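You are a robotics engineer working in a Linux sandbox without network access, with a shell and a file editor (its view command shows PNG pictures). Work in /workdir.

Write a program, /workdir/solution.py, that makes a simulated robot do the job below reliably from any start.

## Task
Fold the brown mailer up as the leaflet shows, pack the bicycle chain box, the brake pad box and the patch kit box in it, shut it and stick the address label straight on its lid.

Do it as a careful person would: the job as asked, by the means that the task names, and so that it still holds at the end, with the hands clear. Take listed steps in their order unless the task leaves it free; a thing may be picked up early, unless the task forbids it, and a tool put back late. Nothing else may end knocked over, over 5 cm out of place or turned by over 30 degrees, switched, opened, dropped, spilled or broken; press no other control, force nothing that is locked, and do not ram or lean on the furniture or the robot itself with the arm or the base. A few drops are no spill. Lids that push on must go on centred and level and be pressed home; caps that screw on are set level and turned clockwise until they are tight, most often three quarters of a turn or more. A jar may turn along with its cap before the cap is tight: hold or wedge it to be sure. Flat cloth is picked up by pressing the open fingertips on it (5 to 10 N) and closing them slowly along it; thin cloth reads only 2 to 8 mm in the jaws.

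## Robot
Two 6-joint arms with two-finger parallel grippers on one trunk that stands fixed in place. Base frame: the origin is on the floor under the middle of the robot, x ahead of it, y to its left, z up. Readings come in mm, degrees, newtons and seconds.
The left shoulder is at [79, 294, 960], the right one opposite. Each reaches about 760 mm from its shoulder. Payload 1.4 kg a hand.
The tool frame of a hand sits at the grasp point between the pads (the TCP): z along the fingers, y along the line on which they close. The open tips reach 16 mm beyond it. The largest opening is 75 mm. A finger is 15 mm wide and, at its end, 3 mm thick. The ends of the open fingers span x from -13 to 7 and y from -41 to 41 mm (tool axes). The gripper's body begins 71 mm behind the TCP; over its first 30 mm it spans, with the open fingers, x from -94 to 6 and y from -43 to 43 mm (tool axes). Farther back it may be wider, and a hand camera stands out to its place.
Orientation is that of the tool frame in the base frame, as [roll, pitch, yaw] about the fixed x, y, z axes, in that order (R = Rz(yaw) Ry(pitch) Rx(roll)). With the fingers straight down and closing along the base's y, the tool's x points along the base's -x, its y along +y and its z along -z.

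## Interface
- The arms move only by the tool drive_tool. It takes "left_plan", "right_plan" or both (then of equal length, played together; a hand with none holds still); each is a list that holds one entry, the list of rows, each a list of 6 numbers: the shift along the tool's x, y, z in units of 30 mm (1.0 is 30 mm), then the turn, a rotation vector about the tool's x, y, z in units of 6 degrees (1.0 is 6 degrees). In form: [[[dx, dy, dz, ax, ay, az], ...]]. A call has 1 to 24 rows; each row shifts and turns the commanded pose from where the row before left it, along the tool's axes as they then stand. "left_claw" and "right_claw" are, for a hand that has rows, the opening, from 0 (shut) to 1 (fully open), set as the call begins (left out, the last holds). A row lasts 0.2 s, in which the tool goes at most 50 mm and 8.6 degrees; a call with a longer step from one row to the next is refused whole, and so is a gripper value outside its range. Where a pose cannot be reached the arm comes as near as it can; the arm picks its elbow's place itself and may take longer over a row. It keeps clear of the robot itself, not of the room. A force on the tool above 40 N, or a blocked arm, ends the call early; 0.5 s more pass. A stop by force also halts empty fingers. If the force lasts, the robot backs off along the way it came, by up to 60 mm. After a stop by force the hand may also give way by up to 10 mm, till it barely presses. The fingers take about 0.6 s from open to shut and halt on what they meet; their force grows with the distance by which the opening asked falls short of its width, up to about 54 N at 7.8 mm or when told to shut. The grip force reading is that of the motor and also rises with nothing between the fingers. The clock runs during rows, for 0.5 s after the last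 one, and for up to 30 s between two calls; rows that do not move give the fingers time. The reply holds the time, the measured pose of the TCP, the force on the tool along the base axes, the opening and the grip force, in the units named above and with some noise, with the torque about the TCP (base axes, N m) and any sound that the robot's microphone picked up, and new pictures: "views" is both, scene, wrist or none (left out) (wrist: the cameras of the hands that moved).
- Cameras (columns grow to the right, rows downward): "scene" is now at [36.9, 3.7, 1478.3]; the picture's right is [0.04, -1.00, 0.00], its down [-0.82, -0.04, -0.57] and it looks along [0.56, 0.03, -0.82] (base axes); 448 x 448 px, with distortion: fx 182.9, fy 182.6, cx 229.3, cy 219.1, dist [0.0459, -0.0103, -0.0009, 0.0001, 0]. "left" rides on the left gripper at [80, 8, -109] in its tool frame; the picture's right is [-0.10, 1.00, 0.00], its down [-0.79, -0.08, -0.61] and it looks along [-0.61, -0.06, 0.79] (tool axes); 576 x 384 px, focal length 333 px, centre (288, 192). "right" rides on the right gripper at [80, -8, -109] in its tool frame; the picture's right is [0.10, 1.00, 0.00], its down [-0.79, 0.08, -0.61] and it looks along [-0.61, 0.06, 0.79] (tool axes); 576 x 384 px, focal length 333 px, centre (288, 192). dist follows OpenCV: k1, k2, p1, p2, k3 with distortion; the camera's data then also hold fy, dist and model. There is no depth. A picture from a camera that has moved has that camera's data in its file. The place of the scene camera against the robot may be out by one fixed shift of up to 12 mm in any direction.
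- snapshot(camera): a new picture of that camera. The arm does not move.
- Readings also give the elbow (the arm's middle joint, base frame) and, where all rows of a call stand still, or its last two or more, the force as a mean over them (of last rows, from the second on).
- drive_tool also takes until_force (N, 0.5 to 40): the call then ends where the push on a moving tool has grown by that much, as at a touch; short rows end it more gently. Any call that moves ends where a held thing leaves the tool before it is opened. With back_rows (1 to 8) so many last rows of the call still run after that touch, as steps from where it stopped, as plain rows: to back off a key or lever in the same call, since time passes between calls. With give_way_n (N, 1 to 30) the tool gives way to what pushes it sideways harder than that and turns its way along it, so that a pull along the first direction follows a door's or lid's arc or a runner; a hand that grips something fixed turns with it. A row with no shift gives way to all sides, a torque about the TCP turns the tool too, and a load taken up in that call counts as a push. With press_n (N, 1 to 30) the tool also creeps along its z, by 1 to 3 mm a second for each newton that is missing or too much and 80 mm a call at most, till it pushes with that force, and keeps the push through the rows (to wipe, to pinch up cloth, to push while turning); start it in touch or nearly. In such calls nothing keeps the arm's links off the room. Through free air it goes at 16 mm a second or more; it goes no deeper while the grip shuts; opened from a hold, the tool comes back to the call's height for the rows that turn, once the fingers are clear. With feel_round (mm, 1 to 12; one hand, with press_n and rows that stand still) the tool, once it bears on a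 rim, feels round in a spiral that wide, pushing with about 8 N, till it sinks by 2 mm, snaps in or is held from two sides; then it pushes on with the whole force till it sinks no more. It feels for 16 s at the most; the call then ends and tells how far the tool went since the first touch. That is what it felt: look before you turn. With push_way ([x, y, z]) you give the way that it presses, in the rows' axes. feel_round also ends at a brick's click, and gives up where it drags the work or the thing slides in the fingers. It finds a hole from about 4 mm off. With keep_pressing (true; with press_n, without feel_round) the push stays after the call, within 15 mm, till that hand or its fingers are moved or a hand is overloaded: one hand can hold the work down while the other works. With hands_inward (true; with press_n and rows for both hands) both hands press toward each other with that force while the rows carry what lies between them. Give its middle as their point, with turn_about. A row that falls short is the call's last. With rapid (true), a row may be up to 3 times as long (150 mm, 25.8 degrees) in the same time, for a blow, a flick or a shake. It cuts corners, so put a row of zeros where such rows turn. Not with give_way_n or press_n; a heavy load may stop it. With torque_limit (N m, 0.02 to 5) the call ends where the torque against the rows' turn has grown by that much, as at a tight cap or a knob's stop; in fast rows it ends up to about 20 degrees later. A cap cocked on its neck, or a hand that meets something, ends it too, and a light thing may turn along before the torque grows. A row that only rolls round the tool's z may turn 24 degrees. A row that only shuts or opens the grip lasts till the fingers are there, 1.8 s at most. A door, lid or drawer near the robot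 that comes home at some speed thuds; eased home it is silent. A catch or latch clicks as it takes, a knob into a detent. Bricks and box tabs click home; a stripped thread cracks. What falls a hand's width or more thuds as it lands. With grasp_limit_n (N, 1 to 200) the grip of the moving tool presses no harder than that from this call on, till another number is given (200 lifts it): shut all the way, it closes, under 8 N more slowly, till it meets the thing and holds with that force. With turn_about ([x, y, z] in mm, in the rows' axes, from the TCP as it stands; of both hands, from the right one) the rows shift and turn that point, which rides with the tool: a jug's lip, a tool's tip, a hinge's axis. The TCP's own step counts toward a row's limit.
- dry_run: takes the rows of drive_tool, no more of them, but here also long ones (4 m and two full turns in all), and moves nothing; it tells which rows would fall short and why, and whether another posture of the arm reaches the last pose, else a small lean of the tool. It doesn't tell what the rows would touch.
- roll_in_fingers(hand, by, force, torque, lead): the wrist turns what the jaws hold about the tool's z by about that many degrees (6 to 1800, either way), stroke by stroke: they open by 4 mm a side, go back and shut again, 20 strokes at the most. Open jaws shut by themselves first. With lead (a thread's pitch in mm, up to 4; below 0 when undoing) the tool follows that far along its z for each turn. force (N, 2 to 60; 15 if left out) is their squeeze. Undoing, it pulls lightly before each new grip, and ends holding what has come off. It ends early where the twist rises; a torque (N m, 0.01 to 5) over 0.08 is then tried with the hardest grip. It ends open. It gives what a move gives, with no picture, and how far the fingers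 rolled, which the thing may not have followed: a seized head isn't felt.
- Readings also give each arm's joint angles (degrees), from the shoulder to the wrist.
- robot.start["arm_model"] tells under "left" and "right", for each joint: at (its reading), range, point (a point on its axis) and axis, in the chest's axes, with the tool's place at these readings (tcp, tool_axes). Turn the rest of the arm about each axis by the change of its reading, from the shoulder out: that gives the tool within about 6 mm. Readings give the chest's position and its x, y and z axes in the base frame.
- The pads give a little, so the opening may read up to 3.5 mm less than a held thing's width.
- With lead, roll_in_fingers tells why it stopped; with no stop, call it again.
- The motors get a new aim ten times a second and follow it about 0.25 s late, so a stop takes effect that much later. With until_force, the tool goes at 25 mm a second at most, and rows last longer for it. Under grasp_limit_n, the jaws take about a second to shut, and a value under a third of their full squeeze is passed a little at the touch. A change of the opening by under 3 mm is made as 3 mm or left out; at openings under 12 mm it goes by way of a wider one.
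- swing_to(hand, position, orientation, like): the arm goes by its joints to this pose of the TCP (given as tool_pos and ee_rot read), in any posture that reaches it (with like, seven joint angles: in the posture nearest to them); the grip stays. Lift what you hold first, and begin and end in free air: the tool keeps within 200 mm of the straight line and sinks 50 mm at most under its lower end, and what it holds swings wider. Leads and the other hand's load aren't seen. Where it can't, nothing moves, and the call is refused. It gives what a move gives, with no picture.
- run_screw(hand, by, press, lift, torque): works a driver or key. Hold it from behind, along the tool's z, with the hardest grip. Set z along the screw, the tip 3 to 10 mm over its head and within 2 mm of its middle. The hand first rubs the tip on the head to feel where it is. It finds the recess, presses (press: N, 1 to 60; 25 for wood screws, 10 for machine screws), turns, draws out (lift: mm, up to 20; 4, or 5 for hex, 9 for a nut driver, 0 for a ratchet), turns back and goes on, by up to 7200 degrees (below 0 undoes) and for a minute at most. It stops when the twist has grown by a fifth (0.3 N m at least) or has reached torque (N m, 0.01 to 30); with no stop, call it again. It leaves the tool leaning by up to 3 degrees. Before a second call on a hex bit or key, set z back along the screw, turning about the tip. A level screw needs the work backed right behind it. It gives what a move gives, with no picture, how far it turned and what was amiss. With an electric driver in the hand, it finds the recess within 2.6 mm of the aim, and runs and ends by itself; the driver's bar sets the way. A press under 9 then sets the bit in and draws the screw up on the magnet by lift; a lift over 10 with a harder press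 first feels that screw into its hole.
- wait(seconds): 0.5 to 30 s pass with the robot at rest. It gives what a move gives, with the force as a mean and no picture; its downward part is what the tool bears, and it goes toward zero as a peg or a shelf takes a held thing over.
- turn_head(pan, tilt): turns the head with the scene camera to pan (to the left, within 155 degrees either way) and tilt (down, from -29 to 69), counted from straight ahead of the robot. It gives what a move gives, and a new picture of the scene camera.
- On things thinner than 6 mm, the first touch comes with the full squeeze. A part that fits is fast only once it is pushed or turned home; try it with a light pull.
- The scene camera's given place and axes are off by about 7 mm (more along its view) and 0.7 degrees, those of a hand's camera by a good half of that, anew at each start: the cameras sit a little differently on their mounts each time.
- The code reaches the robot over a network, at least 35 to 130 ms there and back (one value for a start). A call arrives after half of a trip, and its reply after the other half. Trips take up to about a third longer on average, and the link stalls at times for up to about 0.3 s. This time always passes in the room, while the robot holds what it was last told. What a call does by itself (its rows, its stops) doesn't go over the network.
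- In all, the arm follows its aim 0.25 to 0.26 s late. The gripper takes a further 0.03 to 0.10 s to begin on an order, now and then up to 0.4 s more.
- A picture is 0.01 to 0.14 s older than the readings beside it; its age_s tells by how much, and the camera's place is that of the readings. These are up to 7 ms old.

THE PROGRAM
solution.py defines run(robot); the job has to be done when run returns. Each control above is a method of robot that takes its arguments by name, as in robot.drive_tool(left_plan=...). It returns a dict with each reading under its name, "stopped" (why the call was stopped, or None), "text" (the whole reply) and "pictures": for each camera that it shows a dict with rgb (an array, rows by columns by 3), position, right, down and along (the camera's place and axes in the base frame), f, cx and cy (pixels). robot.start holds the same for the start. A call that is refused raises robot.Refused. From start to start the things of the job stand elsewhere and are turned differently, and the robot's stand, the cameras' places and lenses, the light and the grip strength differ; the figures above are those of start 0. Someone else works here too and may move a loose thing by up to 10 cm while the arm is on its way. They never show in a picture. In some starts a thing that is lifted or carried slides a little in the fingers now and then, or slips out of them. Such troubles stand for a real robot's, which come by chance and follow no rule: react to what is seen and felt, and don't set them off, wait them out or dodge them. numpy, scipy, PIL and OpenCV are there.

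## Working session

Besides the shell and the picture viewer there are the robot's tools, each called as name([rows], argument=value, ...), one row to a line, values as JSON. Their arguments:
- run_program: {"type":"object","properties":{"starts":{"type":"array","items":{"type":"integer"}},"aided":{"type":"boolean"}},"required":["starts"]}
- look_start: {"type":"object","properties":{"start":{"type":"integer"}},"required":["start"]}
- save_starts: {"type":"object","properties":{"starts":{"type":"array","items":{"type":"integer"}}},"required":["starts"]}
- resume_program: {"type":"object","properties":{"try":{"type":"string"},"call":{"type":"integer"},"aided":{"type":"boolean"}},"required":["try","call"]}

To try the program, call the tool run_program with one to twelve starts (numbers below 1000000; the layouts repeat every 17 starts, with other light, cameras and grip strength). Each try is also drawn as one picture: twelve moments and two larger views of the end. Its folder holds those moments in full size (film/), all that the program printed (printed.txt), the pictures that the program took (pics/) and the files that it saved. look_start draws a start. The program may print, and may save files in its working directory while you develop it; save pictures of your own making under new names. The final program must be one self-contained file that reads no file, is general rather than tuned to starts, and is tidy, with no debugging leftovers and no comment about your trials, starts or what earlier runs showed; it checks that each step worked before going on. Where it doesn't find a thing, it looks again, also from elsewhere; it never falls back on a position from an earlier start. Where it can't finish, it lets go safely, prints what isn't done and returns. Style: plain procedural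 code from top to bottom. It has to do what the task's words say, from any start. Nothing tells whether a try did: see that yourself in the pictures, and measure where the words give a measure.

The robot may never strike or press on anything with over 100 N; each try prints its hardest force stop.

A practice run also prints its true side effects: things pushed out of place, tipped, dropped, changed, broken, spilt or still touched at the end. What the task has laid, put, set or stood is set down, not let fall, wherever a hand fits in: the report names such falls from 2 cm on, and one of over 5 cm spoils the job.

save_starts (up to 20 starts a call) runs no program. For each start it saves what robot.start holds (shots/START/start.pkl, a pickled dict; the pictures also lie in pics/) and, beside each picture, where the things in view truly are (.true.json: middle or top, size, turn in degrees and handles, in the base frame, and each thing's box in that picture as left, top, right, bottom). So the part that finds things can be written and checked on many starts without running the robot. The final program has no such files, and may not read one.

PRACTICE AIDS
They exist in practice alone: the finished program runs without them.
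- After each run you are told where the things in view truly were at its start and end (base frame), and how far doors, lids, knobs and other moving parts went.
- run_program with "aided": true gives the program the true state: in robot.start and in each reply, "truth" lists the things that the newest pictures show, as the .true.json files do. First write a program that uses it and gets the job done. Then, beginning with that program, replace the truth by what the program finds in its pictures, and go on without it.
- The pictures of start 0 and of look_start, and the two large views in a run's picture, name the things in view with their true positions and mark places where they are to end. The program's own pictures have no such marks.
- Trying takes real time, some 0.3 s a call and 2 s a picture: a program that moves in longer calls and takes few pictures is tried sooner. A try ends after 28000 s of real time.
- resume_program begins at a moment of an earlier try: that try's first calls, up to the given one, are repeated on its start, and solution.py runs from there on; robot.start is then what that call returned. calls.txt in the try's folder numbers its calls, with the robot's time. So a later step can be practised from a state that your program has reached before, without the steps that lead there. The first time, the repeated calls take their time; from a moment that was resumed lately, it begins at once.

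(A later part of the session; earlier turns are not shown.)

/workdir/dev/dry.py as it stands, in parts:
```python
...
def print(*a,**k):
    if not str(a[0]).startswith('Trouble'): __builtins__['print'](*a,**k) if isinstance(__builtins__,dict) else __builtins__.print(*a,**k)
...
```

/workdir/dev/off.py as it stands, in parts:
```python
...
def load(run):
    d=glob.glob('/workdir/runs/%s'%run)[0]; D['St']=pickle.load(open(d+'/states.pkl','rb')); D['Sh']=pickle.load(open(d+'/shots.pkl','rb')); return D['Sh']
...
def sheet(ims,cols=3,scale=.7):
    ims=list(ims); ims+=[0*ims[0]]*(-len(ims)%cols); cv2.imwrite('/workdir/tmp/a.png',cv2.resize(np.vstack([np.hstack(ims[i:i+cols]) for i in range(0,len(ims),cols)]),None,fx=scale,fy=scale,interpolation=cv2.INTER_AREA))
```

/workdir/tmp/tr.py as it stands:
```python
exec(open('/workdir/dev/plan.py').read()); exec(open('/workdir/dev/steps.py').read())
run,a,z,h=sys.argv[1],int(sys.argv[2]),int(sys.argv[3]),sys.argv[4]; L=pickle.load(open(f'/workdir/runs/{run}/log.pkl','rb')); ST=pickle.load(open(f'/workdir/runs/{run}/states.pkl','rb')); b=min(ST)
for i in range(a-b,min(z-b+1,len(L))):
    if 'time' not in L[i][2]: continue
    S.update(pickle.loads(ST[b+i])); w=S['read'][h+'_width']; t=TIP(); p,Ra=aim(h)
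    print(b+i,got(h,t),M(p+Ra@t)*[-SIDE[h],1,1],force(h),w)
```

```bash
cd /workdir; cat dev/hooks.py; cat dev/off.py; cat dev/scan.py; cat tmp/s9.py; cat seg.sh o.sh; cat dev/tr.py; ls runs | tail -30
```

```text
import pickle, traceback, time, sys
np.set_printoptions(precision=1, suppress=True, linewidth=250)
D = dict(out=None, known={}, truth={}, calls=0, states={}, shots=[], base=0)
KEY = {'front': 'fw', 'back': 'bw', 'lid': 'l', 'tuck': 'tf'}
for _h in HANDS: KEY.update({_h+' '+n: _h[0]+k for n, k in (('front ear', 'fe'), ('back ear', 'be'), ('wing', 'lw'), ('outer', 'ow'), ('top', 'wt'), ('inner', 'iw'))})
def fmt(v):
    if isinstance(v, (float, np.floating)): return '%.2f' % v if abs(v) < 1 else '%.1f' % v
    if isinstance(v, list): return '['+' '.join(map(fmt, v))+']'
    return ' '.join(str(v).split())
def true_place(name='brown mailer'):
    t = D['truth'].get(name); return None if t is None else np.array([*t['centre'][:2], t['yaw']])
def true_angles(): return ' '.join('%s%s%d' % (k, '=' if k in D['fresh'] else '~', round(D['known'][k])) for k in KEY.values() if abs(D['known'].get(k, 0)) > 3)
def LOG(tag, *a):
    extra = ''
    if tag == 'route' and a[2] > 5 or tag in ('mount', 'things'): return
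    if tag == 'errors': a = (a[0], a[1][:6], a[2][:6])
    if tag == 'route': a = (a[0], [int(i) for i in a[1]], a[2])
    if tag in ('look', 'sight', 'found') and D['known']:
        off = {k: S['angles'][n]-D['known'][k] for n, k in KEY.items() if k in D['fresh']}; e = S['place']-true_place(); e[2] = wrap(e[2])
        extra = 'at %s err %s %s' % (S['place'].round(), e, ' '.join('%s%+d' % (k, v) for k, v in off.items() if abs(v) > 4))+(' | '+true_angles() if tag == 'look' else '')
        if S['angles']['floor'] > 1: extra += ' tilt %.0f' % S['angles']['floor']
    elif tag == 'look' : extra = 'at %s ' % S['place'].round()+' '.join('%s=%d' % (k, S['angles'][n]) for n, k in KEY.items() if abs(S['angles'][n]) > 3)
    if tag == 'look at' and D['known'] and a[1] is not None:
        t = true_place('address label' if a[0] == 'label' else a[0])
        if t is not None: e = a[1]-t; e[2] = wrap(e[2], 180); extra = 'err %s' % e
    if tag.startswith('@'):
        hand = a[0]; a = (hand[0], got(hand, *[x for x in a[1:2] if isinstance(x, np.ndarray)]).round(), (-np.array(S['read'][hand+'_wrist_force'])@axes_for(hand)).round(), 'w%.0f' % width_of(hand))+tuple(x for x in a[1:] if not isinstance(x, np.ndarray))
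        if D['known'] and not tag.startswith('@@'):
            old = dict(D['known']); S['robot'].snapshot(camera=hand); t = D['truth']['brown mailer']
            extra = ' '.join('%s=%d' % (k, round(v)) for k, v in D['known'].items() if abs(v-old.get(k, 0)) > 1.5)+' B%s t%d' % ((true_place()-S['place']+D.get('gauge', 0)).round().astype(int), t['tilt'])
    if tag == 'look' and D['known']: D['gauge'] = S['place']-true_place()
    print(D['base']+D['calls'], tag, *map(fmt, a), extra, file=D['out'], flush=True)
    if D.get('strict'):
        if tag == 'TROUBLE' or tag == 'STEP' and a[0] == D.get('step') and a[0][:4] not in ('movi', 'pack'): raise KeyError('strict')
        if tag == 'STEP': D['step'] = a[0]
class Recorder:
    def __init__(s, robot): s.r = robot; s.start = robot.start; s.Refused = robot.Refused
    def __getattr__(s, n):
        def g(**k):
            D['states'][D['base']+D['calls']] = keep = pickle.dumps({k: v for k, v in S.items() if k != 'robot'})
            r = getattr(s.r, n)(**k); D['calls'] += 1; T = r.get('truth')
            if n == 'dry_run': return r
            if n == 'snapshot':
                if T:
                    now = {''.join(w[0] for w in t['name'].split()[2:]): t['now'] for t in T if 'now' in t and t['name'].startswith('brown')}
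                    D['fresh'] = set(now) | D.get('fresh', set()); D['known'].update(now); D['truth'].update({t['name']: t for t in T})
                pic = dict(r['pictures'][k['camera']]); pic['rgb'] = cv2.imencode('.webp', pic['rgb'], [cv2.IMWRITE_WEBP_QUALITY, 101])[1]
                D['shots'].append(dict(call=D['base']+D['calls'], camera=k['camera'], pic=pic, known=dict(D['known']), truth=T, by=[f.name for f in traceback.extract_stack()[-5:-1]]))
            else:
                if not {'travel', 'park'} & {f.name for f in traceback.extract_stack()}: D['fresh'] = set()
                for l in r['text'].split('\n'):
                    if any(w in l for w in ('short', 'click', 'thud', 'topped', 'sound')): print(D['base']+D['calls'], '!!', l[-90:], file=D['out'], flush=True)
            return r
        return g
def again(robot, run, call):
    S.update(pickle.loads(pickle.load(open('/workdir/runs/%s/states.pkl' % run, 'rb'))[call])); S['robot'] = robot; D['base'] = call
    if 'time' in robot.start: S['read'] = robot.start
job = globals().get('run')
def run(robot):
    D['out'] = open('out.txt', 'w'); t0 = time.time(); c0 = time.process_time()
    try: globals().get('main', job)(Recorder(robot))
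    except Exception: print('CRASH', [(f.name, f.lineno) for f in traceback.extract_tb(sys.exc_info()[2])[-5:]], repr(sys.exc_info()[1])[:200], file=D['out'])
    finally:
        D['states'][D['base']+D['calls']] = pickle.dumps({k: v for k, v in S.items() if k != 'robot'})
        print('END calls', D['calls'], 'sim', S['read']['time'], 'real %d cpu %d' % (time.time()-t0, time.process_time()-c0), file=D['out'], flush=True)
        pickle.dump(D['states'], open('states.pkl', 'wb')); pickle.dump(D['shots'], open('shots.pkl', 'wb'))
def resume(robot, points):
    best = None
    for run, call in points:
        st = pickle.loads(pickle.load(open('/workdir/runs/%s/states.pkl' % run, 'rb'))[call]); d = norm(np.array(st['read']['right_tool_pos'])-robot.start['right_tool_pos'])+norm(np.array(st['read']['left_tool_pos'])-robot.start['left_tool_pos'])+abs(st['read']['time']-robot.start['time']) if 'right_tool_pos' in robot.start else abs(st['read']['time']-robot.start.get('time', 0))
        if best is None or d < best[0]: best = (d, run, call)
    again(robot, *best[1:]); print('RESUMED', best, file=D['out'], flush=True)
def once(name, first):
    real = globals()[name]
    def patched(*a): globals()[name] = real; return first(*a)
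    globals()[name] = patched
def TAB(tag, hand, cams=None):
    fresh = set()
    for c in cams or (hand,):
        D['fresh'] = set(); S['robot'].snapshot(camera=c); fresh |= D['fresh']
    k = D['known']; h = hand[0]; ow, wt, iw = [k.get(h+n, 0) for n in ('ow', 'wt', 'iw')]
    x = 88.4+55.2*cos(ow)+6.7*cos(ow+wt)+56.05*cos(ow+wt+iw); z = 55.2*sin(ow)+6.7*sin(ow+wt)+56.05*sin(ow+wt+iw)
    print(D['base']+D['calls'], tag, got(hand).round(), (-np.array(S['read'][hand+'_wrist_force'])@axes_for(hand)).round(), 'w%.1f g%.0f' % (width_of(hand), S['read'][hand+'_gripper_force']), '%.1f %.1f %.1f tab %.2f %.2f' % (ow, wt, iw, x, z), ' '.join('%s=%.1f' % (n, k[n]) for n in ('fw', 'bw') if n in fresh), '' if {h+'ow', h+'wt', h+'iw'} <= fresh else 'stale', 'CLICK' if S['clicks'] > D.get('clicks', 0) else '', file=D['out'], flush=True)
import glob,sys
for f in sorted(glob.glob('/workdir/final/[a-z]_*.py'))+['/workdir/dev/hooks.py']: exec(compile(open(f).read(),f,'exec'))
D['out']=sys.stdout
def load(run):
    d=glob.glob('/workdir/runs/%s'%run)[0]; D['St']=pickle.load(open(d+'/states.pkl','rb')); D['Sh']=pickle.load(open(d+'/shots.pkl','rb')); return D['Sh']
def state(call): S.update(pickle.loads(D['St'][call]))
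def shot(s,keep=False):
    st=pickle.loads(D['St'][s['call']-1])
    if not keep: S.update(st)
    old=S['read']; S['read']=st['read']; r=dict(s['pic'],rgb=cv2.imdecode(s['pic']['rgb'],1),camera=s['camera'],arms={h:(read_pose(h),width_of(h)) for h in HANDS}); S['read']=old; return r
def draw(view,place=None,ang=None,mask=True):
    im=view['rgb'][...,::-1].copy()
    if mask: im[view['free']==0]=im[view['free']==0]//4*3+np.uint8([50,0,0])
    if place is not None:
        _,_,px,n,ends=visible_edges(view,panel_poses(place,ang))
        for p,e in zip(px,ends): cv2.circle(im,tuple(np.rint(p*16).astype(int)),14,(0,255,0) if e else (0,0,255),-1,cv2.LINE_AA,4)
    return im[::-1,::-1] if 'dist' not in view else cv2.resize(im[110:302,80:368],None,fx=2,fy=2)
def sheet(ims,cols=3,scale=.7):
    ims=list(ims); ims+=[0*ims[0]]*(-len(ims)%cols); cv2.imwrite('/workdir/tmp/a.png',cv2.resize(np.vstack([np.hstack(ims[i:i+cols]) for i in range(0,len(ims),cols)]),None,fx=scale,fy=scale,interpolation=cv2.INTER_AREA))
"""margins of one step as a function of the mailer's place (travel is teleport)"""
src=open('/workdir/dev/dry.py').read().replace("__name__=='__main__'","False"); exec(src)
M={}; D['ev']=[]
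class Quick(Fake):
    def check(s,h):
        q=inverse(h,s.p[h]); m=np.minimum(q-JOINT_LOW,JOINT_HIGH-q); low('reach',min(m.min(),(q[2]-14)/2),h[0]+('j%d'%(m.argmin()+1) if m.min()<(q[2]-14)/2 else 'far'))
        B={k:beads(k,s.p[k],s.w[k]) for k in HANDS}; low('gap',gap_between(B['left'],B['right']),''); pts,rad=B[h]; nf=2*len(FINGER); n=len(pts)-len(S['load'][h])
        low('table',(pts[nf:n,2]-rad[nf:n]).min()-TABLE,h[0]); low('trunk',distance_to(BODY,pts,rad),h[0]); k=pts[:,2]-rad<TABLE+100; M['pts'].append(np.c_[pts,rad,np.full(len(rad),SIDE[h])][k])
        if S['place'] is not None and h==s.last: 
            key=(tuple(S['place']),tuple(S['angles'].values()))
            if key!=M.get('key'): M['key']=key; c=carried(panel_poses(S['place'],S['angles']),EDGE_PANEL,EDGE_POINT)[::2]; M['card'].append(c)
def low(k,v,t):
    if v<M.get(k,(1e9,))[0]: M[k]=(v,t,[f.name for f in traceback.extract_stack() if f.name in STEPS][-1:])
STEPS='press tip_up bend_pinched raise_walls fold_back fold_front fold_ear catch_side crease_side raise_side roll_side draw_walls lock_side seat_side stow hold_wall fold_wing bend_tuck hold_top shut_lid stick_label take_label slide release'.split()
def travel(hand,goal,claw=None):
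    F=S['robot']; S['command'][hand]=goal; F.p[hand]=goal; F.last=hand
    if claw is not None: F.w[hand]=claw
    S['read']=F.reply()
    if norm(goal[0]-PARK[hand][0])>1: F.check(hand)
def look(expected=None,hands=HANDS): expect(expected or {}); park(*hands)
def bring_to(*a): pass
def pushing(hand,pose,force,tip=TIP,torque=0*Z):
    c=real_pushing(hand,pose,force,tip,torque); low('push',reach(hand,c),hand[0]); return pose
ST=pickle.load(open('/workdir/shots/12/start.pkl','rb'))
def trial(fn,place,angles={},stages={}):
    M.clear(); M.update(pts=[],card=[]); F=Quick(ST); begin(F); S['place']=np.array(place,float); expect(angles); S['table']=np.array([250.,-450,500]); keep_thing('label',(600,-300,-90)); choose_stages(); S['stages'].update({k:np.array(v,float) for k,v in stages.items()}); park(*HANDS)
    try: fn()
    except RuntimeError as e: M['reach']=(-99,'',[f.name for f in traceback.extract_tb(e.__traceback__) if f.name in STEPS][-1:])
    return dict(M)
def brief(m): return ' '.join('%s %d%s'%(k,m[k][0],'(%s %s)'%(m[k][1],''.join(m[k][2])) if m[k][0]<lim else '') for k,lim in (('reach',4),('push',2),('gap',8),('table',4),('trunk',10)) if k in m and m[k][0]<lim+20)
def cell(m):
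    bad=[('%s%d'%(m[k][1] if k=='reach' else k[0].upper(),m[k][0]) if m[k][0]>-99 else 'X'+''.join(m[k][2])[:6]) for k,lim in (('reach',2),('push',0),('gap',8),('table',3),('trunk',5)) if k in m and m[k][0]<lim]
    return bad[0] if bad else 'ok%d'%m['reach'][0]
def table(fn,xs,ys,yaws,angles={},stages=lambda p:{}):
    for yaw in yaws:
        for y in ys: print('yaw %d y %4d '%(yaw,y),' '.join('%-9s'%cell(trial(fn,(x,y,yaw),angles,stages((x,y,yaw)))) for x in xs),flush=True)
def poly_dist(P,poly):
    a=poly[:,:2]; b=np.roll(a,-1,0); e=b-a; d=P[:,None,:2]-a
    t=np.clip((d*e).sum(2)/((e*e).sum(1)+1e-9),0,1); dist=np.linalg.norm(d-t[...,None]*e,axis=2).min(1)
    ins=((((a[:,1]>P[:,None,1])!=(b[:,1]>P[:,None,1]))&(P[:,None,0]<a[:,0]+e[:,0]*d[...,1]/(e[:,1]+1e-12))).sum(1)%2)==1
    return np.hypot(np.where(ins,0,dist),P[:,2])
def _fine():
    out=[]
    for z in np.r_[np.arange(16,-42,-4.),-42,-52,-62]:
        x0=np.interp(-z,[-16,0,20,33,42],[-6,-19,-47,-70,-95]); t=np.interp(-z,[-16,42,62],[3,22,25])
        for x in np.linspace(x0,7,max(3,int((7-x0)/7))): out+=[(x,0,z),(x,t,z)]
        for y in np.linspace(0,t,4)[1:-1]: out+=[(x0,y,z),(7,y,z)]
    return np.array(out)
FINE=_fine(); CASE=np.array([(x,y,z) for x in np.linspace(-95,8,11) for y in np.linspace(-43,43,9) for z in (-62,-76,-90) if z==-62 or abs(y)==43 or x in(-95,8)])
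def clear(hand,pose,w,angles=None,trim=12,skip=()):
    parts=arm_parts(hand,pose,w); F=FINE[FINE[:,2]<=16-trim]; loc=np.vstack([F*[1,s,1]+[0,s*w/2,0] for s in(-1,1)]+[CASE])
    pts=np.vstack([pose[0]+loc@pose[1].T]+[p for p,r in parts[3:]]); rad=np.r_[np.zeros(len(loc)),np.concatenate([[r]*len(p) for p,r in parts[3:]])]
    out=[((pts[:,2]-rad).min()-TABLE,'table')]
    for n,R,t,o in zip(NAMES,*panel_poses(S['place'],{**S['angles'],**(angles or {})}),OUTLINES):
        if n not in skip: out.append(((poly_dist((pts-t)@R,o)-1.5-rad).min(),n))
    return sorted(out)
FEED={s:truths(s)['address label'] for s in range(17)}
FB=[b for s in FEED for b in (block(FEED[s],(124,122,77),offset=53),block(FEED[s],(85,60,4),LABEL_HEIGHT-2))]
def feeders(hand,pose,w): return distance_to(FB,*beads(hand,pose,w))
exec(open('/workdir/dev/scan.py').read())
F=Quick(ST); begin(F); S['place']=np.array([372,50,-90.])
p=put('left', np.array([34, 96, 3]), facing('left', (-.78, -.19, -.596), X), TIP_EDGE)
pts,rad=beads('left',p,0); k=pts[:,2]-rad<TABLE+26
print(np.c_[((pts-spot('right',0*Z))@axes_for('right'))[k],rad[k]].round()[-14:])
# sh seg.sh RUN first last [grep -v]
echo "== $1"; awk -v a=$2 -v b=$3 '$1+0>=a && $1+0<=b' /workdir/runs/$1/out.txt | grep -Ev "${4:-@@catch|sight|route|TROUBLE}" | sed -E 's/\. / /g; s/\.\]/]/g; s/ +/ /g; s/\[ /[/g; s/ ?\(the readings.*//; s/; the commanded.*//' | cut -c1-${W:-170}
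# sh o.sh [grep -v]: out.txt of the newest run(s)
n=$(ls runs | tail -1 | cut -c1-3); for d in runs/${n}_*; do echo "== $d"; grep -Ev "${1:-@@catch|route|sight [a-z]* (0\.[6-9]|1)}" $d/out.txt | sed -E 's/\. / /g; s/\.\]/]/g; s/ +/ /g; s/\[ /[/g; s/ ?\(the readings.*//; s/; the commanded.*//' | cut -c1-${W:-180}; done
"""python3 dev/tr.py RUN first last"""
exec(open('/workdir/dev/off.py').read())
load(sys.argv[1])
for c in range(int(sys.argv[2]),int(sys.argv[3])+1):
    if c not in D['St']: continue
    state(c); r=S['read']; t=''
    for h in HANDS:
        if norm(pose_of(h)[0]-PARK[h][0])>30:
            p=aim_of(h); t+=' %s %s aim %s F%s w%.0f'%(h[0].upper(),got(h).round().astype(int),((p[0]+p[1]@TIP-spot(h,0*Z))@axes_for(h)).round().astype(int),(-np.array(r[h+'_wrist_force'])@axes_for(h)).round().astype(int),r[h+'_width'])
    print(c,' '.join(t.split()),'gap %d'%gap_between(other_arm('left'),other_arm('right')), 't%.0f'%r['time'])
088_start208
088_start211
088_start214
088_start217
088_start219
088_start220
089_start211
090_start211
091_start211
092_start211
093_start211
094_start211
095_start211
096_start211
097_start208
098_start208
099_start208
100_start208
101_start300
101_start301
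101_start302
101_start303
101_start304
101_start305
101_start306
101_start307
101_start308
101_start311
101_start313
101_start315
```

```bash
cd /workdir; W=170 sh seg.sh 101_start300 0 200 | head -30; ls shots | tr '\n' ' '; ls runs | grep -E '^0(8[0-8])' | tr '\n' ' '; sed -n 1,60p dev/dry.py
```

```text
== 101_start300
4 found [436.6 44.5 31.3] [298 -386 564] 0.44 at [437 44 31] err [46.6 -16.5 111.3] 
49 table [292 -386 564] 
49 errors 0 [0 0 0 0 0 0] [0 0 0 0 0 0] 
49 GAVE UP the cameras could not be calibrated on the blank 
END calls 49 sim 75.7 real 123 cpu 21
0 1 10 100 101 102 103 104 105 106 107 108 109 11 110 111 112 113 114 115 116 117 118 119 12 13 14 15 16 2 3 4 5 6 7 8 9 080_start0 080_start1 080_start12 080_start6 082_start0 082_start1 082_start12 083_start1 083_start15 083_start6 083_start9 084_start0 084_start15 084_start7 085_start0 086_start1 086_start12 086_start14 086_start2 086_start5 086_start9 087_start1 088_start204 088_start207 088_start208 088_start211 088_start214 088_start217 088_start219 088_start220 """kinematic dry run over the layouts: python3 dev/dry.py 0,1,2 [first step] [last step]"""
exec(open('/workdir/dev/off.py').read()); import json
class Refused(Exception): pass
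FOOT=[]
class Fake:
    Refused=Refused
    def __init__(s,st): s.start=st; s.seen={}; s.p={h:(np.array(st[h+'_tool_pos']),Rotation.from_euler('xyz',st[h+'_ee_rot'],degrees=True).as_matrix()) for h in HANDS}; s.w={h:75 for h in HANDS}; s.t=0; s.n=0
    def warn(s,kind,v,txt=''):
        names=[f.name for f in traceback.extract_stack()[3:] if f.name not in('go','drive','drive_tool','warn','check','<listcomp>','<lambda>','track','work','arrive','ease','settle','grip','relax')]
        k=(kind,'>'.join(names[-2:]))
        if k not in s.seen or v<s.seen[k][0]: s.seen[k]=(v,txt)
    def check(s,h):
        q=inverse(h,s.p[h]); m=np.minimum(q-JOINT_LOW,JOINT_HIGH-q)
        if m.min()<2: s.warn('limit '+h[0],m.min(),'j%d'%(m.argmin()+1))
        if q[2]<19: s.warn('straight '+h[0],q[2]-14)
        B={k:beads(k,s.p[k],s.w[k]) for k in HANDS}; g=gap_between(B['left'],B['right'])
        if g<3: s.warn('gap',g)
        pts,rad=B[h]; fb=fixed_blocks(); nf=2*len(FINGER); fn=[f.name for f in traceback.extract_stack()]
        for nm,bl,i0,lim in (('table',fb[:1],nf,3),('room',fb[1:8],0,5),('feeder',fb[8:],nf if 'take_label' in fn else 0,12),('box',box_blocks(),nf if 'shift_box' in fn or 'pick' in fn else 0,3)):
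            i1=len(pts)-len(S['load'][h]) if nm=='table' else len(pts)
            if bl and (d:=distance_to(bl,pts[i0:i1],rad[i0:i1]))<lim: s.warn(nm+' '+h[0],d)
        if 'travel' in fn and S['place'] is not None and (d:=distance_to(mailer_blocks(),pts,rad))<4: s.warn('mailer '+h[0],d)
        if 'label' in S['things'] and S['place'] is not None and not {'slide','shift_box','clear_away'}&set(fn) and (d:=distance_to(fb[8:],carried(panel_poses(S['place'],S['angles']),EDGE_PANEL,EDGE_POINT)))<8: s.warn('card-feeder',d)
        if not {'shift_box','pack','take_label'}&set(fn): FOOT.append((pts-rad[:,None]*Z)[pts[:,2]-rad<TABLE+28])
    def reply(s):
        r=dict(time=s.t,stopped=None,text='click' if 'lock_side' in [f.name for f in traceback.extract_stack()] else '')
        for h in HANDS:
            w=s.w[h]; fn=[f.name for f in traceback.extract_stack()]
            if w==0 and 'hold_wall' in fn: w=8
            if w==0 and ('pick' in fn and h==s.last or h in S['carried']): w=BOXES[S['carried'].get(h,D.get('name'))][1][1]-1
            r.update({h+'_gripper_force':0,h+'_tool_pos':s.p[h][0].tolist(),h+'_ee_rot':Rotation.from_matrix(s.p[h][1]).as_euler('xyz',degrees=True).tolist(),h+'_width':w,h+'_wrist_force':[0,0,0],h+'_joint angles':np.insert(inverse(h,s.p[h]),2,0).tolist()})
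        s.n+=1; return r
    def drive_tool(s,**k):
        n=max(len(k[h+'_plan'][0]) for h in HANDS if h+'_plan' in k); s.t+=.2*n+.6
        for i in range(n):
            for h in HANDS:
                if h+'_plan' in k:
                    if h+'_claw' in k: s.w[h]=k[h+'_claw']*75
                    r=np.array(k[h+'_plan'][0][i]); p,R=s.p[h]; s.last=h
                    if norm(r[:3])*30>50 or norm(r[3:])*6>8.6: s.warn('row',0,str(r))
                    s.p[h]=(p+R@r[:3]*30,R@turn(r[3:]*6))
                    if (i%2==0 or i==n-1) and norm(r)>1e-6: s.check(h)
        return s.reply()
    def wait(s,seconds): s.t+=seconds; return s.reply()
def truths(s):
    T={}
    for f in glob.glob(f'/workdir/shots/{s}/pics/*.true.json'):
        J=json.load(open(f)); J=J if isinstance(J,list) else J.get('things',J); T.update({t['name']:np.array([*t['centre'][:2],t['yaw']]) for t in J if 'centre' in t and 'yaw' in t})
    if s==2: T['brake pad box']=np.array([560,260,30.])
    return T
EDGES=[350,250,350,350,300,300,350,250,300,300,300,300,300,300,250,300,300]; RIGHTS=[-445,-515,-488,-350,-462,-395,-425,-510,-404,-366,-480,-405,-402,-364,-484,-548,-412]
def look(expected=None,hands=HANDS):
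    expect(expected or {})
    for hand in hands:
        for yaw in (50,) if len(hands)==2 else (75,10): travel(hand,overlook(hand,yaw),0)
        park(hand)
def look_pose(hand,a): return viewpoint(hand, spot(hand, (0, 15, 40)), 50, 12, 0, 340)
def sight(hand): pass
real_pushing=pushing
def pushing(hand,pose,force,tip=TIP,torque=0*Z):
```

```bash
cd /workdir; W=190 sh seg.sh 101_start302 740 1000 '@@catch|route|sight [a-z]* (0\.[6-9]|1)' | head -90
```

```text
== 101_start302
757 @wing r [41 38 97] [0 2 -0] w0 rlw=167 l=-3 B[1 -1 0] t0
771 look 0.97 at [409 85 -90] err [-3.2 -0.1 0.2] lwt+9 liw-9 rwt-6 riw+6 | fw=90 bw=89 lfe=89 lbe=89 low=90 lwt=78 liw=101 rfe=89 rbe=89 rlw=97 row=90 rwt=94 riw=85
771 STEP folding the left wing 
781 @wall r [91 -24 32] [0 0 -14] w9 riw=87 B[0 -4 1] t0
807 @wing l [40 38 98] [-1 2 0] w0 l=-3 llw=165 B[1 -2 0] t0
821 look 0.98 at [399 80 -94] err [-4.3 0.1 0.1] lwt+9 liw-9 rwt-4 riw+4 | fw=89 bw~89 lfe=89 lbe=89 llw=95 low=90 lwt=78 liw=101 rfe=89 rbe=89 rlw=97 row=90 rwt=92 riw=87
821 STEP bending the tuck flap 
830 !! can: row 12 (row 12: the arm would meet the robot's body; short by 4.0 mm and 1.0 degrees)
831 @wall l [82 -24 32] [-1 0 -14] w9 B[0 -2 0] t0
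851 @tuck r [30 44 152] [-3 3 -2] w2 tf=86 B[0 -2 -1] t0
861 resync left [1.2 1.3 1.4] 
868 look 0.96 at [398 79 -93] err [-4.6 0.5 0.5] lwt+9 liw-8 rwt-4 riw+4 | fw=90 bw~89 tf=49 lfe=89 lbe=89 llw=95 low=90 lwt=79 liw=100 rfe=89 rbe=89 rlw=97 row=90 rwt=92 riw=87
868 STEP shutting the lid 
877 @on top l [88 -13 53] [1 -1 -17] w0 lwt=94 liw=85 B[-1 1 0] t0
886 @shut r [9 11 151] [-0 -1 0] w75 l=1 B[-1 1 0] t0
890 @shut r [9 -3 155] [-1 0 2] w75 l=8 B[-1 1 0] t0
894 @shut r [8 -17 153] [3 -8 -2] w75 l=18 B[-2 1 0] t0
898 @shut r [8 -35 146] [-1 -1 -1] w75 l=31 B[-2 1 0] t0
903 @shut r [8 -21 139] [-3 5 0] w46 B[-2 1 0] t0
907 @shut r [9 -27 130] [-1 0 -1] w42 l=37 tf=61 B[-2 1 0] t0
911 @shut r [10 -30 114] [0 0 -3] w42 l=44 tf=76 B[-2 1 0] t0
915 @shut r [5 -27 107] [-1 3 -3] w39 l=49 tf=92 B[-2 1 0] t0
919 @shut r [2 -26 99] [1 4 -2] w37 l=51 tf=102 B[-2 1 0] t0
923 @shut r [5 -24 92] [3 2 -4] w34 l=55 tf=112 B[-2 1 0] t0
926 @shut r [7 -26 83] [3 3 -3] w34 l=62 B[-2 1 0] t0
928 @shut r [8 -28 79] [4 2 -3] w34 l=66 tf=108 B[-2 1 0] t0
935 @shut r [10 -55 70] [0 -1 -1] w71 l=74 tf=102 B[-2 1 0] t0
939 @shut r [7 -56 67] [-0 -0 -2] w71 l=75 B[-2 1 0] t0
943 @shut r [2 -55 64] [-3 2 -9] w71 B[-2 1 0] t0
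955 look 0.92 at [398 79 -94] err [-3.8 0.6 0.5] l+14 tf-14 llw+4 lwt-6 liw+6 rlw+5 rwt-4 riw+4 | fw=89 bw=91 l=75 tf=101 lfe=89 lbe=89 llw=95 low=90 lwt=94 liw=85 rfe=89 rbe=89 rlw=97 row=9
955 STEP sticking the label on 
958 label 0.29 [-6.5 -29.8 89.8] 0.00 
961 look at label [527.1 -207.6 124.7] 0.92 err [-4.9 -1.6 0.7]
961 pitch 28 14.3 
966 @ready r [309 105 75] [1 1 -1] w36 B[0 1 0] t0
972 @pinched r [288 133 78] [0 5 -2] w0 B[0 1 0] t0
973 @@rock r [288 134 80] [3 -1 7] w0 10 1.9 30.2 
974 @@rock r [285 130 81] [0 -2 2] w1 10 2.7 32.4 
975 @@rock r [290 134 82] [2 -2 7] w0 14 3.5 29.6 
976 @@rock r [288 142 105] [-0 -0 -1] w0 14 27.2 32.7 
978 @taken r [291 130 130] [1 0 2] w0 B[0 1 0] t0
987 label 0.74 [2.5 2.9 1.7] 30.0 
993 label 0.76 [-0.6 -1.2 0.3] 25.0 
995 @laid r [19 -16 78] [1 0 -3] w0 B[1 1 0] t0
```

```bash
cd /workdir; W=230 sh seg.sh 101_start302 560 1100 '@@|route|sight|@shut' | grep -E 'extent|look |STEP|@down|TROUBLE|picked' | cut -c1-260 | tail -42; ls runs/101_start302 runs/101_start302/film; tail -30 runs/101_start302/printed.txt
```

```text
596 look 0.96 at [411 79 -90] err [-2.7 0.6 -0.1] lwt+11 liw-10 rwt-6 riw+6 | fw=89 bw=89 lfe=89 lbe=89 low=90 lwt=76 liw=103 rfe=89 rbe=89 row=90 rwt=94 riw=85
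606 STEP packing the bicycle chain box 
608 look at bicycle chain box [386.9 443.8 0.2] 0.78 err [-7.1 5.8 0.2]
610 look at bicycle chain box [387.1 442.4 -179.8] 0.85 err [-6.9 4.4 0.2]
616 picked bicycle chain box 44.6 [-0.4 0 2.1] 
625 @down l [0 14 42] [-3 6 -13] w45 B[-2 35 -5] t0
630 extent bicycle chain box 272 [-52 14] [42 40] 
637 look 0.95 at [410 114 -93] err [-4.4 1 0.8] lwt+10 liw-9 rwt-6 riw+6 | fw=89 bw=89 lfe=89 lbe~89 low=90 lwt=77 liw=102 rfe=89 rbe=89 row=90 rwt=94 riw=85
637 STEP packing the brake pad box 
658 look 0.97 at [412 87 -91] err [-3.1 0.6 0.4] lwt+10 liw-9 rwt-6 riw+6 | fw=90 bw=89 lfe=89 lbe=89 low=90 lwt=77 liw=102 rfe=89 rbe=89 row=90 rwt=94 riw=85
660 look at brake pad box [533.2 504.2 79.2] 0.93 err [-4.8 4.2 -0.8]
662 look at brake pad box [534.1 507.4 -99.7] 0.73 err [-3.9 7.4 0.3]
668 picked brake pad box 41.0 [1.1 1.5 4 ] 
677 @down l [26 5 34] [0 0 -1] w41 B[0 -1 0] t0
682 extent brake pad box 135 [-44 -38] [-12 25.3] 
689 look 0.97 at [412 86 -91] err [-3 0.5 0.4] lwt+10 liw-9 rwt-6 riw+6 | fw=90 bw=89 lfe=89 lbe=89 low=90 lwt=77 liw=102 rfe=89 rbe=89 row=90 rwt=94 riw=85
689 STEP packing the patch kit box 
691 look at patch kit box [393.6 -259.6 1.2] 0.67 err [-2.4 -1.6 2.2]
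693 look at patch kit box [389.1 -260 -180.5] 0.83 err [-6.9 -2 0.5]
699 picked patch kit box 37.1 [2.3 0.4 1.5] 
708 @down r [26 3 35] [0 1 -2] w37 B[-1 0 0] t0
713 extent patch kit box 107 [14.1 -32 ] [36 17.9] 
720 look 0.97 at [412 87 -91] err [-3.3 0.6 0.4] lwt+10 liw-9 rwt-6 riw+6 | fw=90 bw=89 lfe=89 lbe=89 low=90 lwt=77 liw=102 rfe=89 rbe=89 row=90 rwt=94 riw=85
720 STEP folding the right wing 
771 look 0.97 at [409 85 -90] err [-3.2 -0.1 0.2] lwt+9 liw-9 rwt-6 riw+6 | fw=90 bw=89 lfe=89 lbe=89 low=90 lwt=78 liw=101 rfe=89 rbe=89 rlw=97 row=90 rwt=94 riw=85
771 STEP folding the left wing 
821 look 0.98 at [399 80 -94] err [-4.3 0.1 0.1] lwt+9 liw-9 rwt-4 riw+4 | fw=89 bw~89 lfe=89 lbe=89 llw=95 low=90 lwt=78 liw=101 rfe=89 rbe=89 rlw=97 row=90 rwt=92 riw=87
821 STEP bending the tuck flap 
868 look 0.96 at [398 79 -93] err [-4.6 0.5 0.5] lwt+9 liw-8 rwt-4 riw+4 | fw=90 bw~89 tf=49 lfe=89 lbe=89 llw=95 low=90 lwt=79 liw=100 rfe=89 rbe=89 rlw=97 row=90 rwt=92 riw=87
868 STEP shutting the lid 
955 look 0.92 at [398 79 -94] err [-3.8 0.6 0.5] l+14 tf-14 llw+4 lwt-6 liw+6 rlw+5 rwt-4 riw+4 | fw=89 bw=91 l=75 tf=101 lfe=89 lbe=89 llw=95 low=90 lwt=94 liw=85 rfe=89 rbe=89 rlw=97 row=90 rwt=92 riw=87
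955 STEP sticking the label on 
961 look at label [527.1 -207.6 124.7] 0.92 err [-4.9 -1.6 0.7]
runs/101_start302:
calls.txt
film
film.png
out.txt
pics
printed.txt
shots.pkl
solution.py
states.pkl

runs/101_start302/film:
00_0s.png
01_47s.png
02_87s.png
03_158s.png
04_254s.png
05_402s.png
06_589s.png
07_730s.png
08_906s.png
09_1177s.png
10_1451s.png
11_1704s.png
Trouble while folding the left side wall: the arm was stopped: stopped in row 24 (right hand): the arm was blocked (hand on something outside); the commanded pose is now the measured one
Trouble while folding the left side wall: the arm was stopped: stopped in row 2 (right hand): the arm was blocked (hand on something outside); the commanded pose is now the measured one
Trouble while folding the left side wall: the arm was stopped: stopped in row 2 (right hand): the force on the tool passed its limit at 40 N (the readings are from after the stop); the commanded pose is now the measured one
The mailer is packed, shut and labelled.
```

```bash
cd /workdir; cat > tmp/v.py <<'E'
exec(open('/workdir/dev/off.py').read())
Sh=load(sys.argv[1]); a,b=int(sys.argv[2]),int(sys.argv[3]); sel=[s for s in Sh if a<=s['call']<=b]
if len(sys.argv)>4: sel=[s for s in sel if s['call'] in map(int,sys.argv[4].split(','))]
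ims=[]
for s in sel:
    im=cv2.imdecode(s['pic']['rgb'],1)[...,::-1]
    im=np.ascontiguousarray(im[::-1,::-1] if s['camera']!='scene' else cv2.resize(im[110:302,80:368],None,fx=2,fy=2)); cv2.putText(im,'%d %s'%(s['call'],s['camera'][0]),(5,20),0,.7,(0,0,255),2); ims.append(im)
print([s['call'] for s in sel]); sheet(ims,3,float(__import__('os').environ.get('SC',.8)))
E
python3 tmp/v.py 101_start302 620 720; python3 dev/tr.py 101_start302 617 628
```

```text
[623, 625, 630, 633, 636, 639, 654, 657, 660, 662, 675, 677, 682, 685, 688, 691, 693, 706, 708, 713, 716, 719]
617 L [362 -28 36] aim [364 -25 44] F[0 1 4] w45 gap 519 t1069
618 L [ 1 -44 98] aim [ 0 -33 105] F[-2 2 3] w45 gap 201 t1074
619 L [ 4 -12 72] aim [ 0 2 82] F[-2 2 2] w45 gap 219 t1075
620 L [-1 3 82] aim [-4 16 92] F[-2 2 4] w45 gap 217 t1076
621 L [-1 3 80] aim [-3 14 92] F[ 1 -1 3] w45 gap 217 t1077
622 L [-1 2 81] aim [-1 13 94] F[ 1 -1 4] w45 gap 218 t1078
623 L [-1 2 81] aim [-1 13 94] F[ 1 -1 4] w45 gap 218 t1078
624 L [ 0 14 42] aim [ 0 23 22] F[ -3 6 -13] w45 gap 236 t1081
625 L [ 0 14 42] aim [ 0 23 22] F[ -3 6 -13] w45 gap 236 t1081
626 L [-1 13 44] aim [ 0 14 42] F[-1 1 -1] w45 gap 233 t1082
627 L [-1 14 44] aim [ 0 14 42] F[0 0 0] w52 gap 234 t1085
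628 L [-1 -9 95] aim [ 0 -8 100] F[ 1 -3 0] w52 gap 210 t1087
```

View /workdir/tmp/a.png

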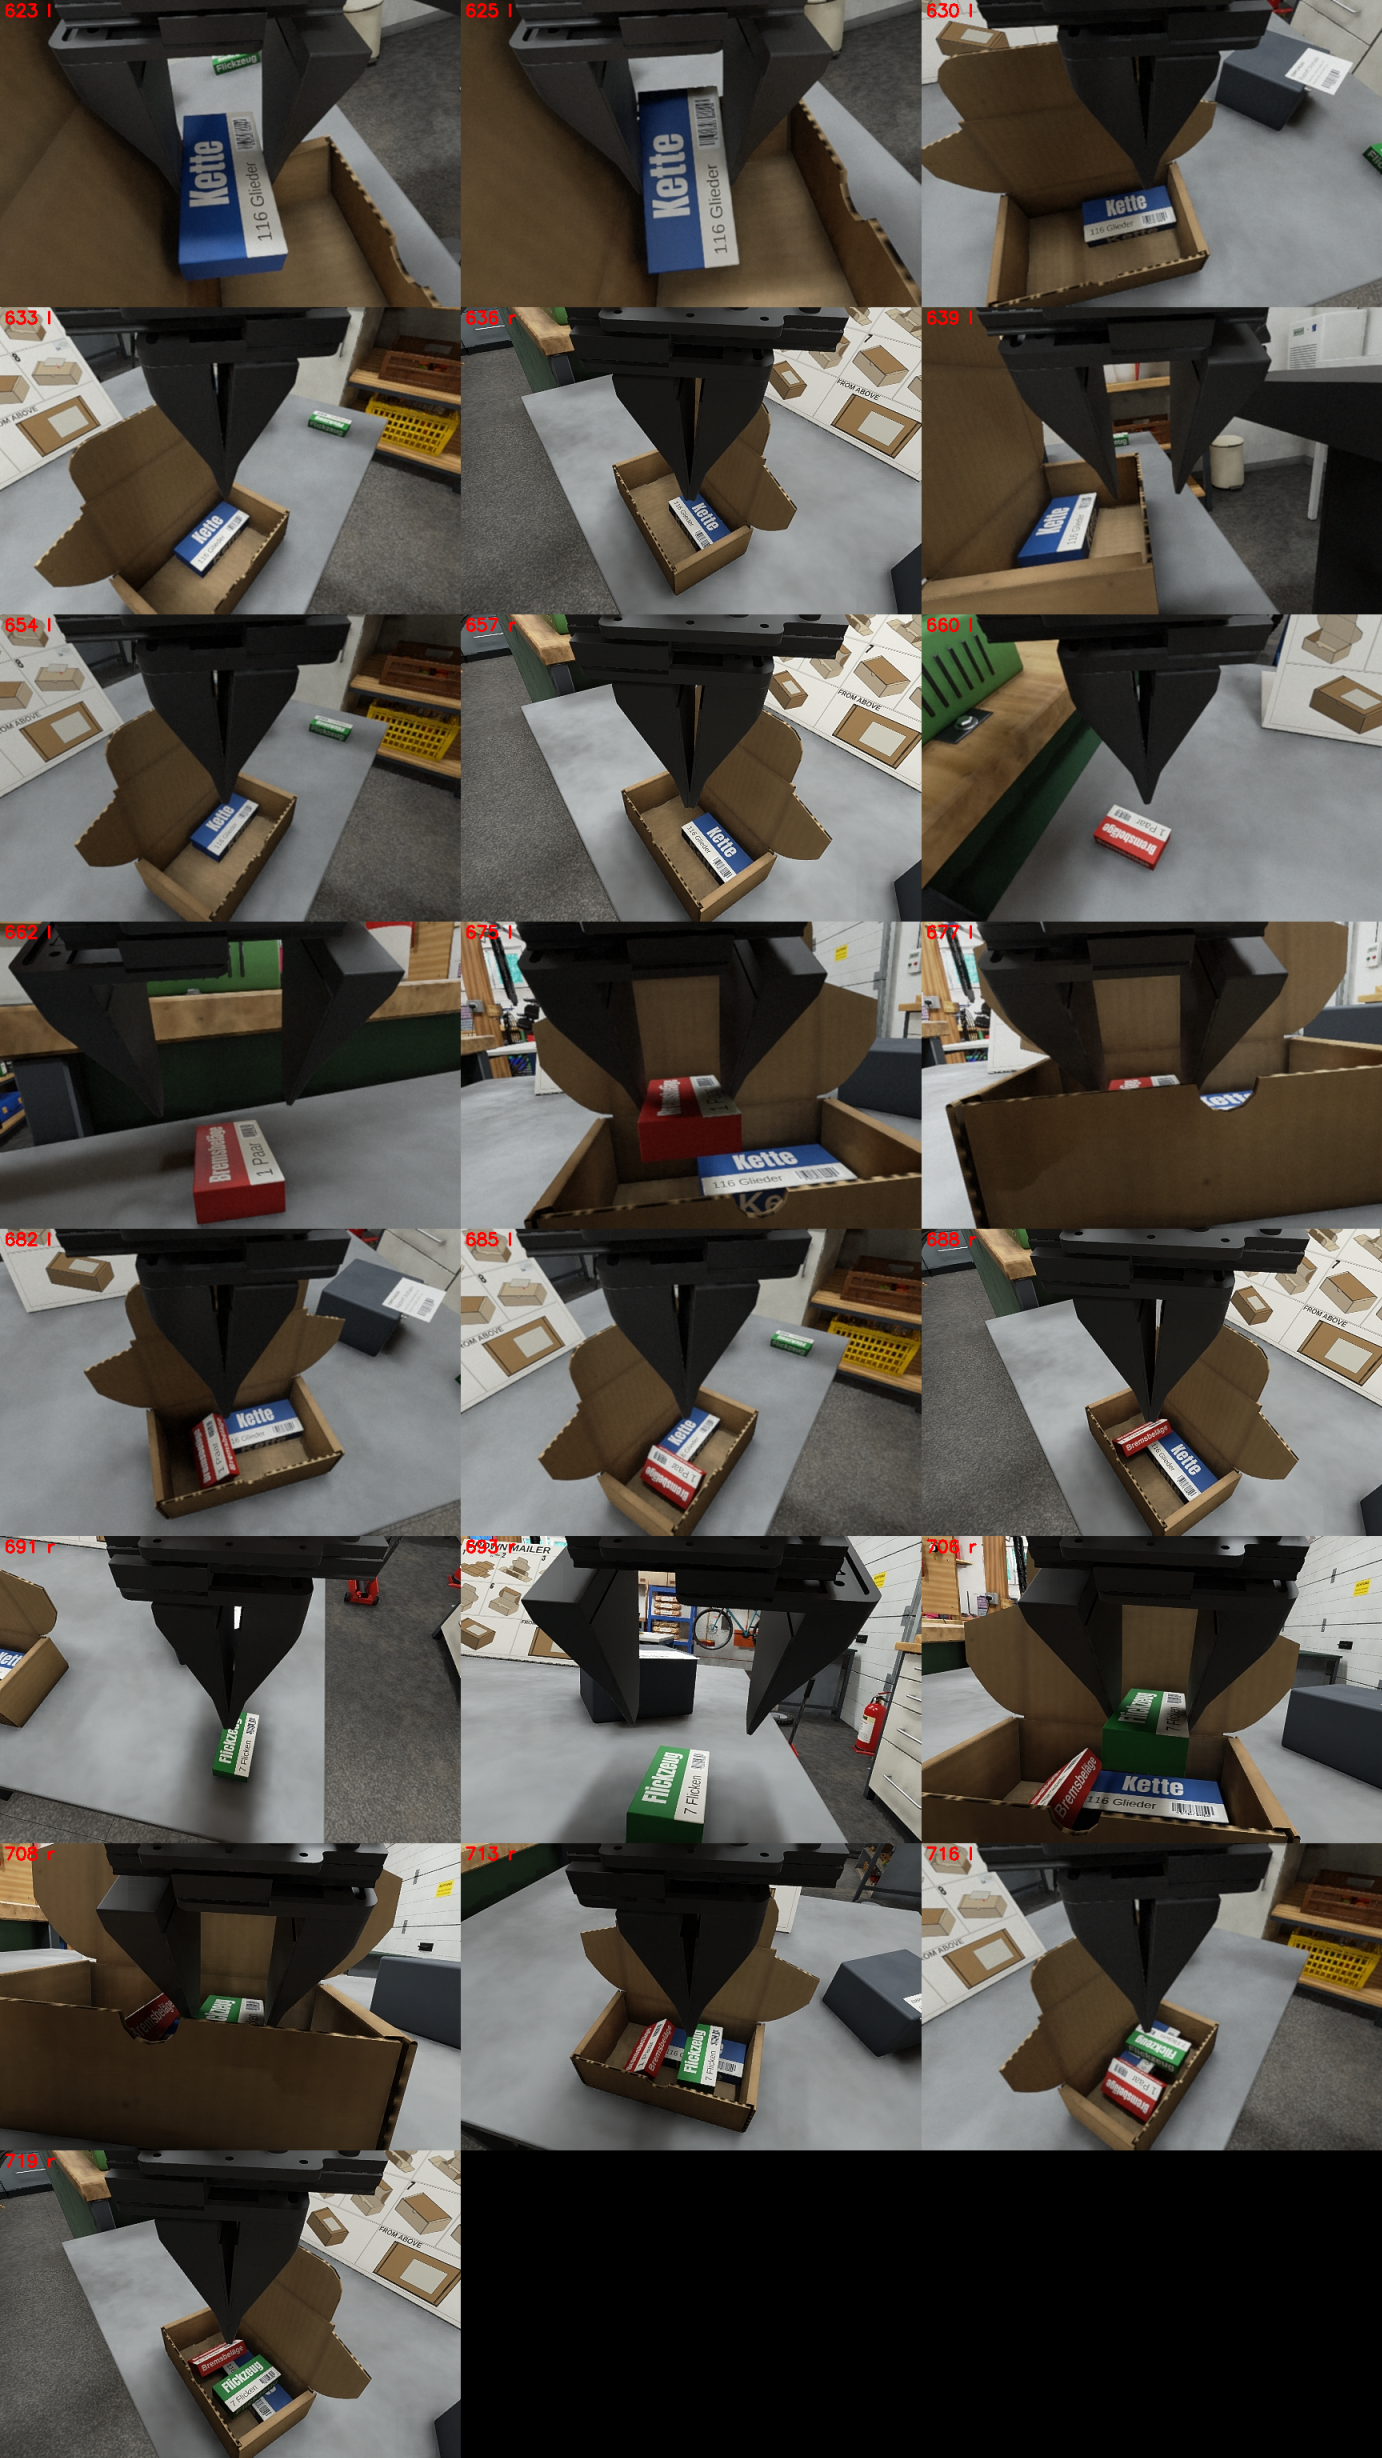

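```bash
cd /workdir; grep -h "@down" runs/101_*/out.txt runs/088_*/out.txt runs/086_*/out.txt | sed -E 's/\. / /g; s/ +/ /g' | cut -c1-90 | awk '{print}' | head -70; grep -h "TROUBLE" runs/101_*/out.txt runs/088_*/out.txt runs/086_*/out.txt | cut -d' ' -f3- | sed -E 's/row [0-9]+//; s/\(the readings.*//' | cut -c1-90 | sort | uniq -c | sort -rn
```

```text
520 @down l [ 0 12 18.] [1 0 0.] w45 B[1 0 0] t0
595 @down l [26 5 35.] [ 1 0 -0.] w41 B[1 0 0] t0
626 @down r [25 4 36.] [-0 2 -0.] w37 B[0 1 0] t0
625 @down l [ 0 14 42.] [ -3 6 -13.] w45 B[-2 35 -5] t0
677 @down l [26 5 34.] [ 0 0 -1.] w41 B[ 0 -1 0] t0
708 @down r [26 3 35.] [ 0 1 -2.] w37 B[-1 0 0] t0
617 @down l [-2 11 22.] [ 0 2 -2.] w45 B[0 0 0] t0
648 @down l [26 6 35.] [-0 0 -1.] w41 B[ 0 -1 0] t0
679 @down r [26 4 36.] [1 0 0.] w37 B[0 1 0] t0
603 @down l [-1 11 22.] [ 0 0 -0.] w44 B[0 0 0] t0
634 @down l [25 7 38.] [-0 1 -3.] w41 B[ 0 -1 0] t0
665 @down r [26 5 35.] [ 1 -1 0.] w37 B[-1 0 0] t0
618 @down l [ 0 14 18.] [0 1 0.] w44 B[0 0 0] t0
648 @down l [27 3 33.] [-0 0 0.] w41 B[0 0 0] t0
679 @down r [28 4 35.] [ 0 1 -2.] w37 B[-1 1 0] t0
568 @down l [ 1 12 20.] [ 0 -0 -0.] w45 B[1 0 0] t0
599 @down l [27 4 35.] [ 2 -0 -1.] w41 B[0 0 0] t0
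646 @down r [25 4 37.] [-0 1 -2.] w37 B[1 0 0] t0
526 @down l [-18 39 65.] [ -2 5 -14.] w44 B[19 35 2] t0
578 @down l [24 4 34.] [-1 2 0.] w41 B[ 0 -1 0] t0
609 @down r [28 2 38.] [ 0 2 -4.] w37 B[0 1 0] t0
569 @down l [ 1 14 20.] [0 1 0.] w44 B[-1 0 0] t0
600 @down l [26 5 34.] [-0 -0 0.] w41 B[-1 0 0] t0
629 @down r [24 5 37.] [ 0 0 -2.] w37 B[-1 1 0] t0
609 @down l [-1 13 20.] [1 0 1.] w45 B[ 1 -1 0] t0
640 @down l [26 7 37.] [-1 2 -2.] w41 B[ 1 -1 0] t0
671 @down r [28 3 36.] [ 0 0 -0.] w37 B[0 0 0] t0
544 @down l [-1 12 22.] [ 0 2 -2.] w44 B[0 0 0] t0
573 @down l [26 5 32.] [ 0 -0 0.] w41 B[0 0 0] t0
603 @down r [28 4 32.] [-3 2 -1.] w37 B[0 1 0] t0
534 @down l [ 1 10 18.] [ 0 1 -1.] w44 B[0 0 0] t0
563 @down l [25 5 33.] [-1 2 -0.] w41 B[ 0 -1 0] t0
594 @down r [25 4 38.] [-0 -1 -1.] w37 B[1 0 0] t0
604 @down l [ 1 12 20.] [-0 1 -1.] w44 B[0 0 0] t0
653 @down l [27 7 35.] [-0 1 -4.] w41 B[0 0 0] t0
684 @down r [25 6 38.] [-1 1 -0.] w37 B[0 0 0] t0
703 @down l [ 0 12 19.] [1 1 0.] w44 B[0 0 0] t0
734 @down l [26 6 34.] [1 0 0.] w41 B[0 0 0] t0
515 @down l [-2 13 19.] [ 1 1 -0.] w45 B[0 0 0] t0
573 @down l [24 6 35.] [-0 1 -3.] w41 B[0 0 0] t0
604 @down r [26 5 34.] [ 0 -1 -0.] w37 B[0 0 0] t0
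      9 the arm was stopped: stopped in  (right hand): the force on the tool passed its limit at 4
      7 the arm was stopped: stopped in  (right hand): the arm was blocked (hand on something outs
      4 the arm was stopped: stopped in  (left hand): the arm was blocked; the commanded pose is n
      4 something is in the way of the right arm 
      3 the side wall is not between the fingers 
      3 the brake pad box is not between the fingers 
      3 the bicycle chain box is not where it was seen 
      3 the arm was stopped: stopped in  (left hand): the arm was blocked (hand on something outsi
      2 the mailer is not where it was seen 
      2 the label could not be measured 
      2 the arm was stopped: stopped in  (right hand): the arm was blocked; the commanded pose is 
      2 the arm was stopped: stopped in  (left hand): the force on the tool passed its limit at 40
      2 the arm was stopped: stopped in  (left hand): the arm was blocked (forearm on something ou
      2 an arm fell short of its pose 
      1 the patch kit box is not where it was seen 
      1 the patch kit box is not between the fingers 
      1 the label is not between the fingers 
      1 the brake pad box is not where it was seen 
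      1 the arm was stopped: stopped in  (right hand): the arm was blocked (forearm on something o
      1 something is in the way of the left arm 
      1  steps farther than a row can; nothing moved 
```

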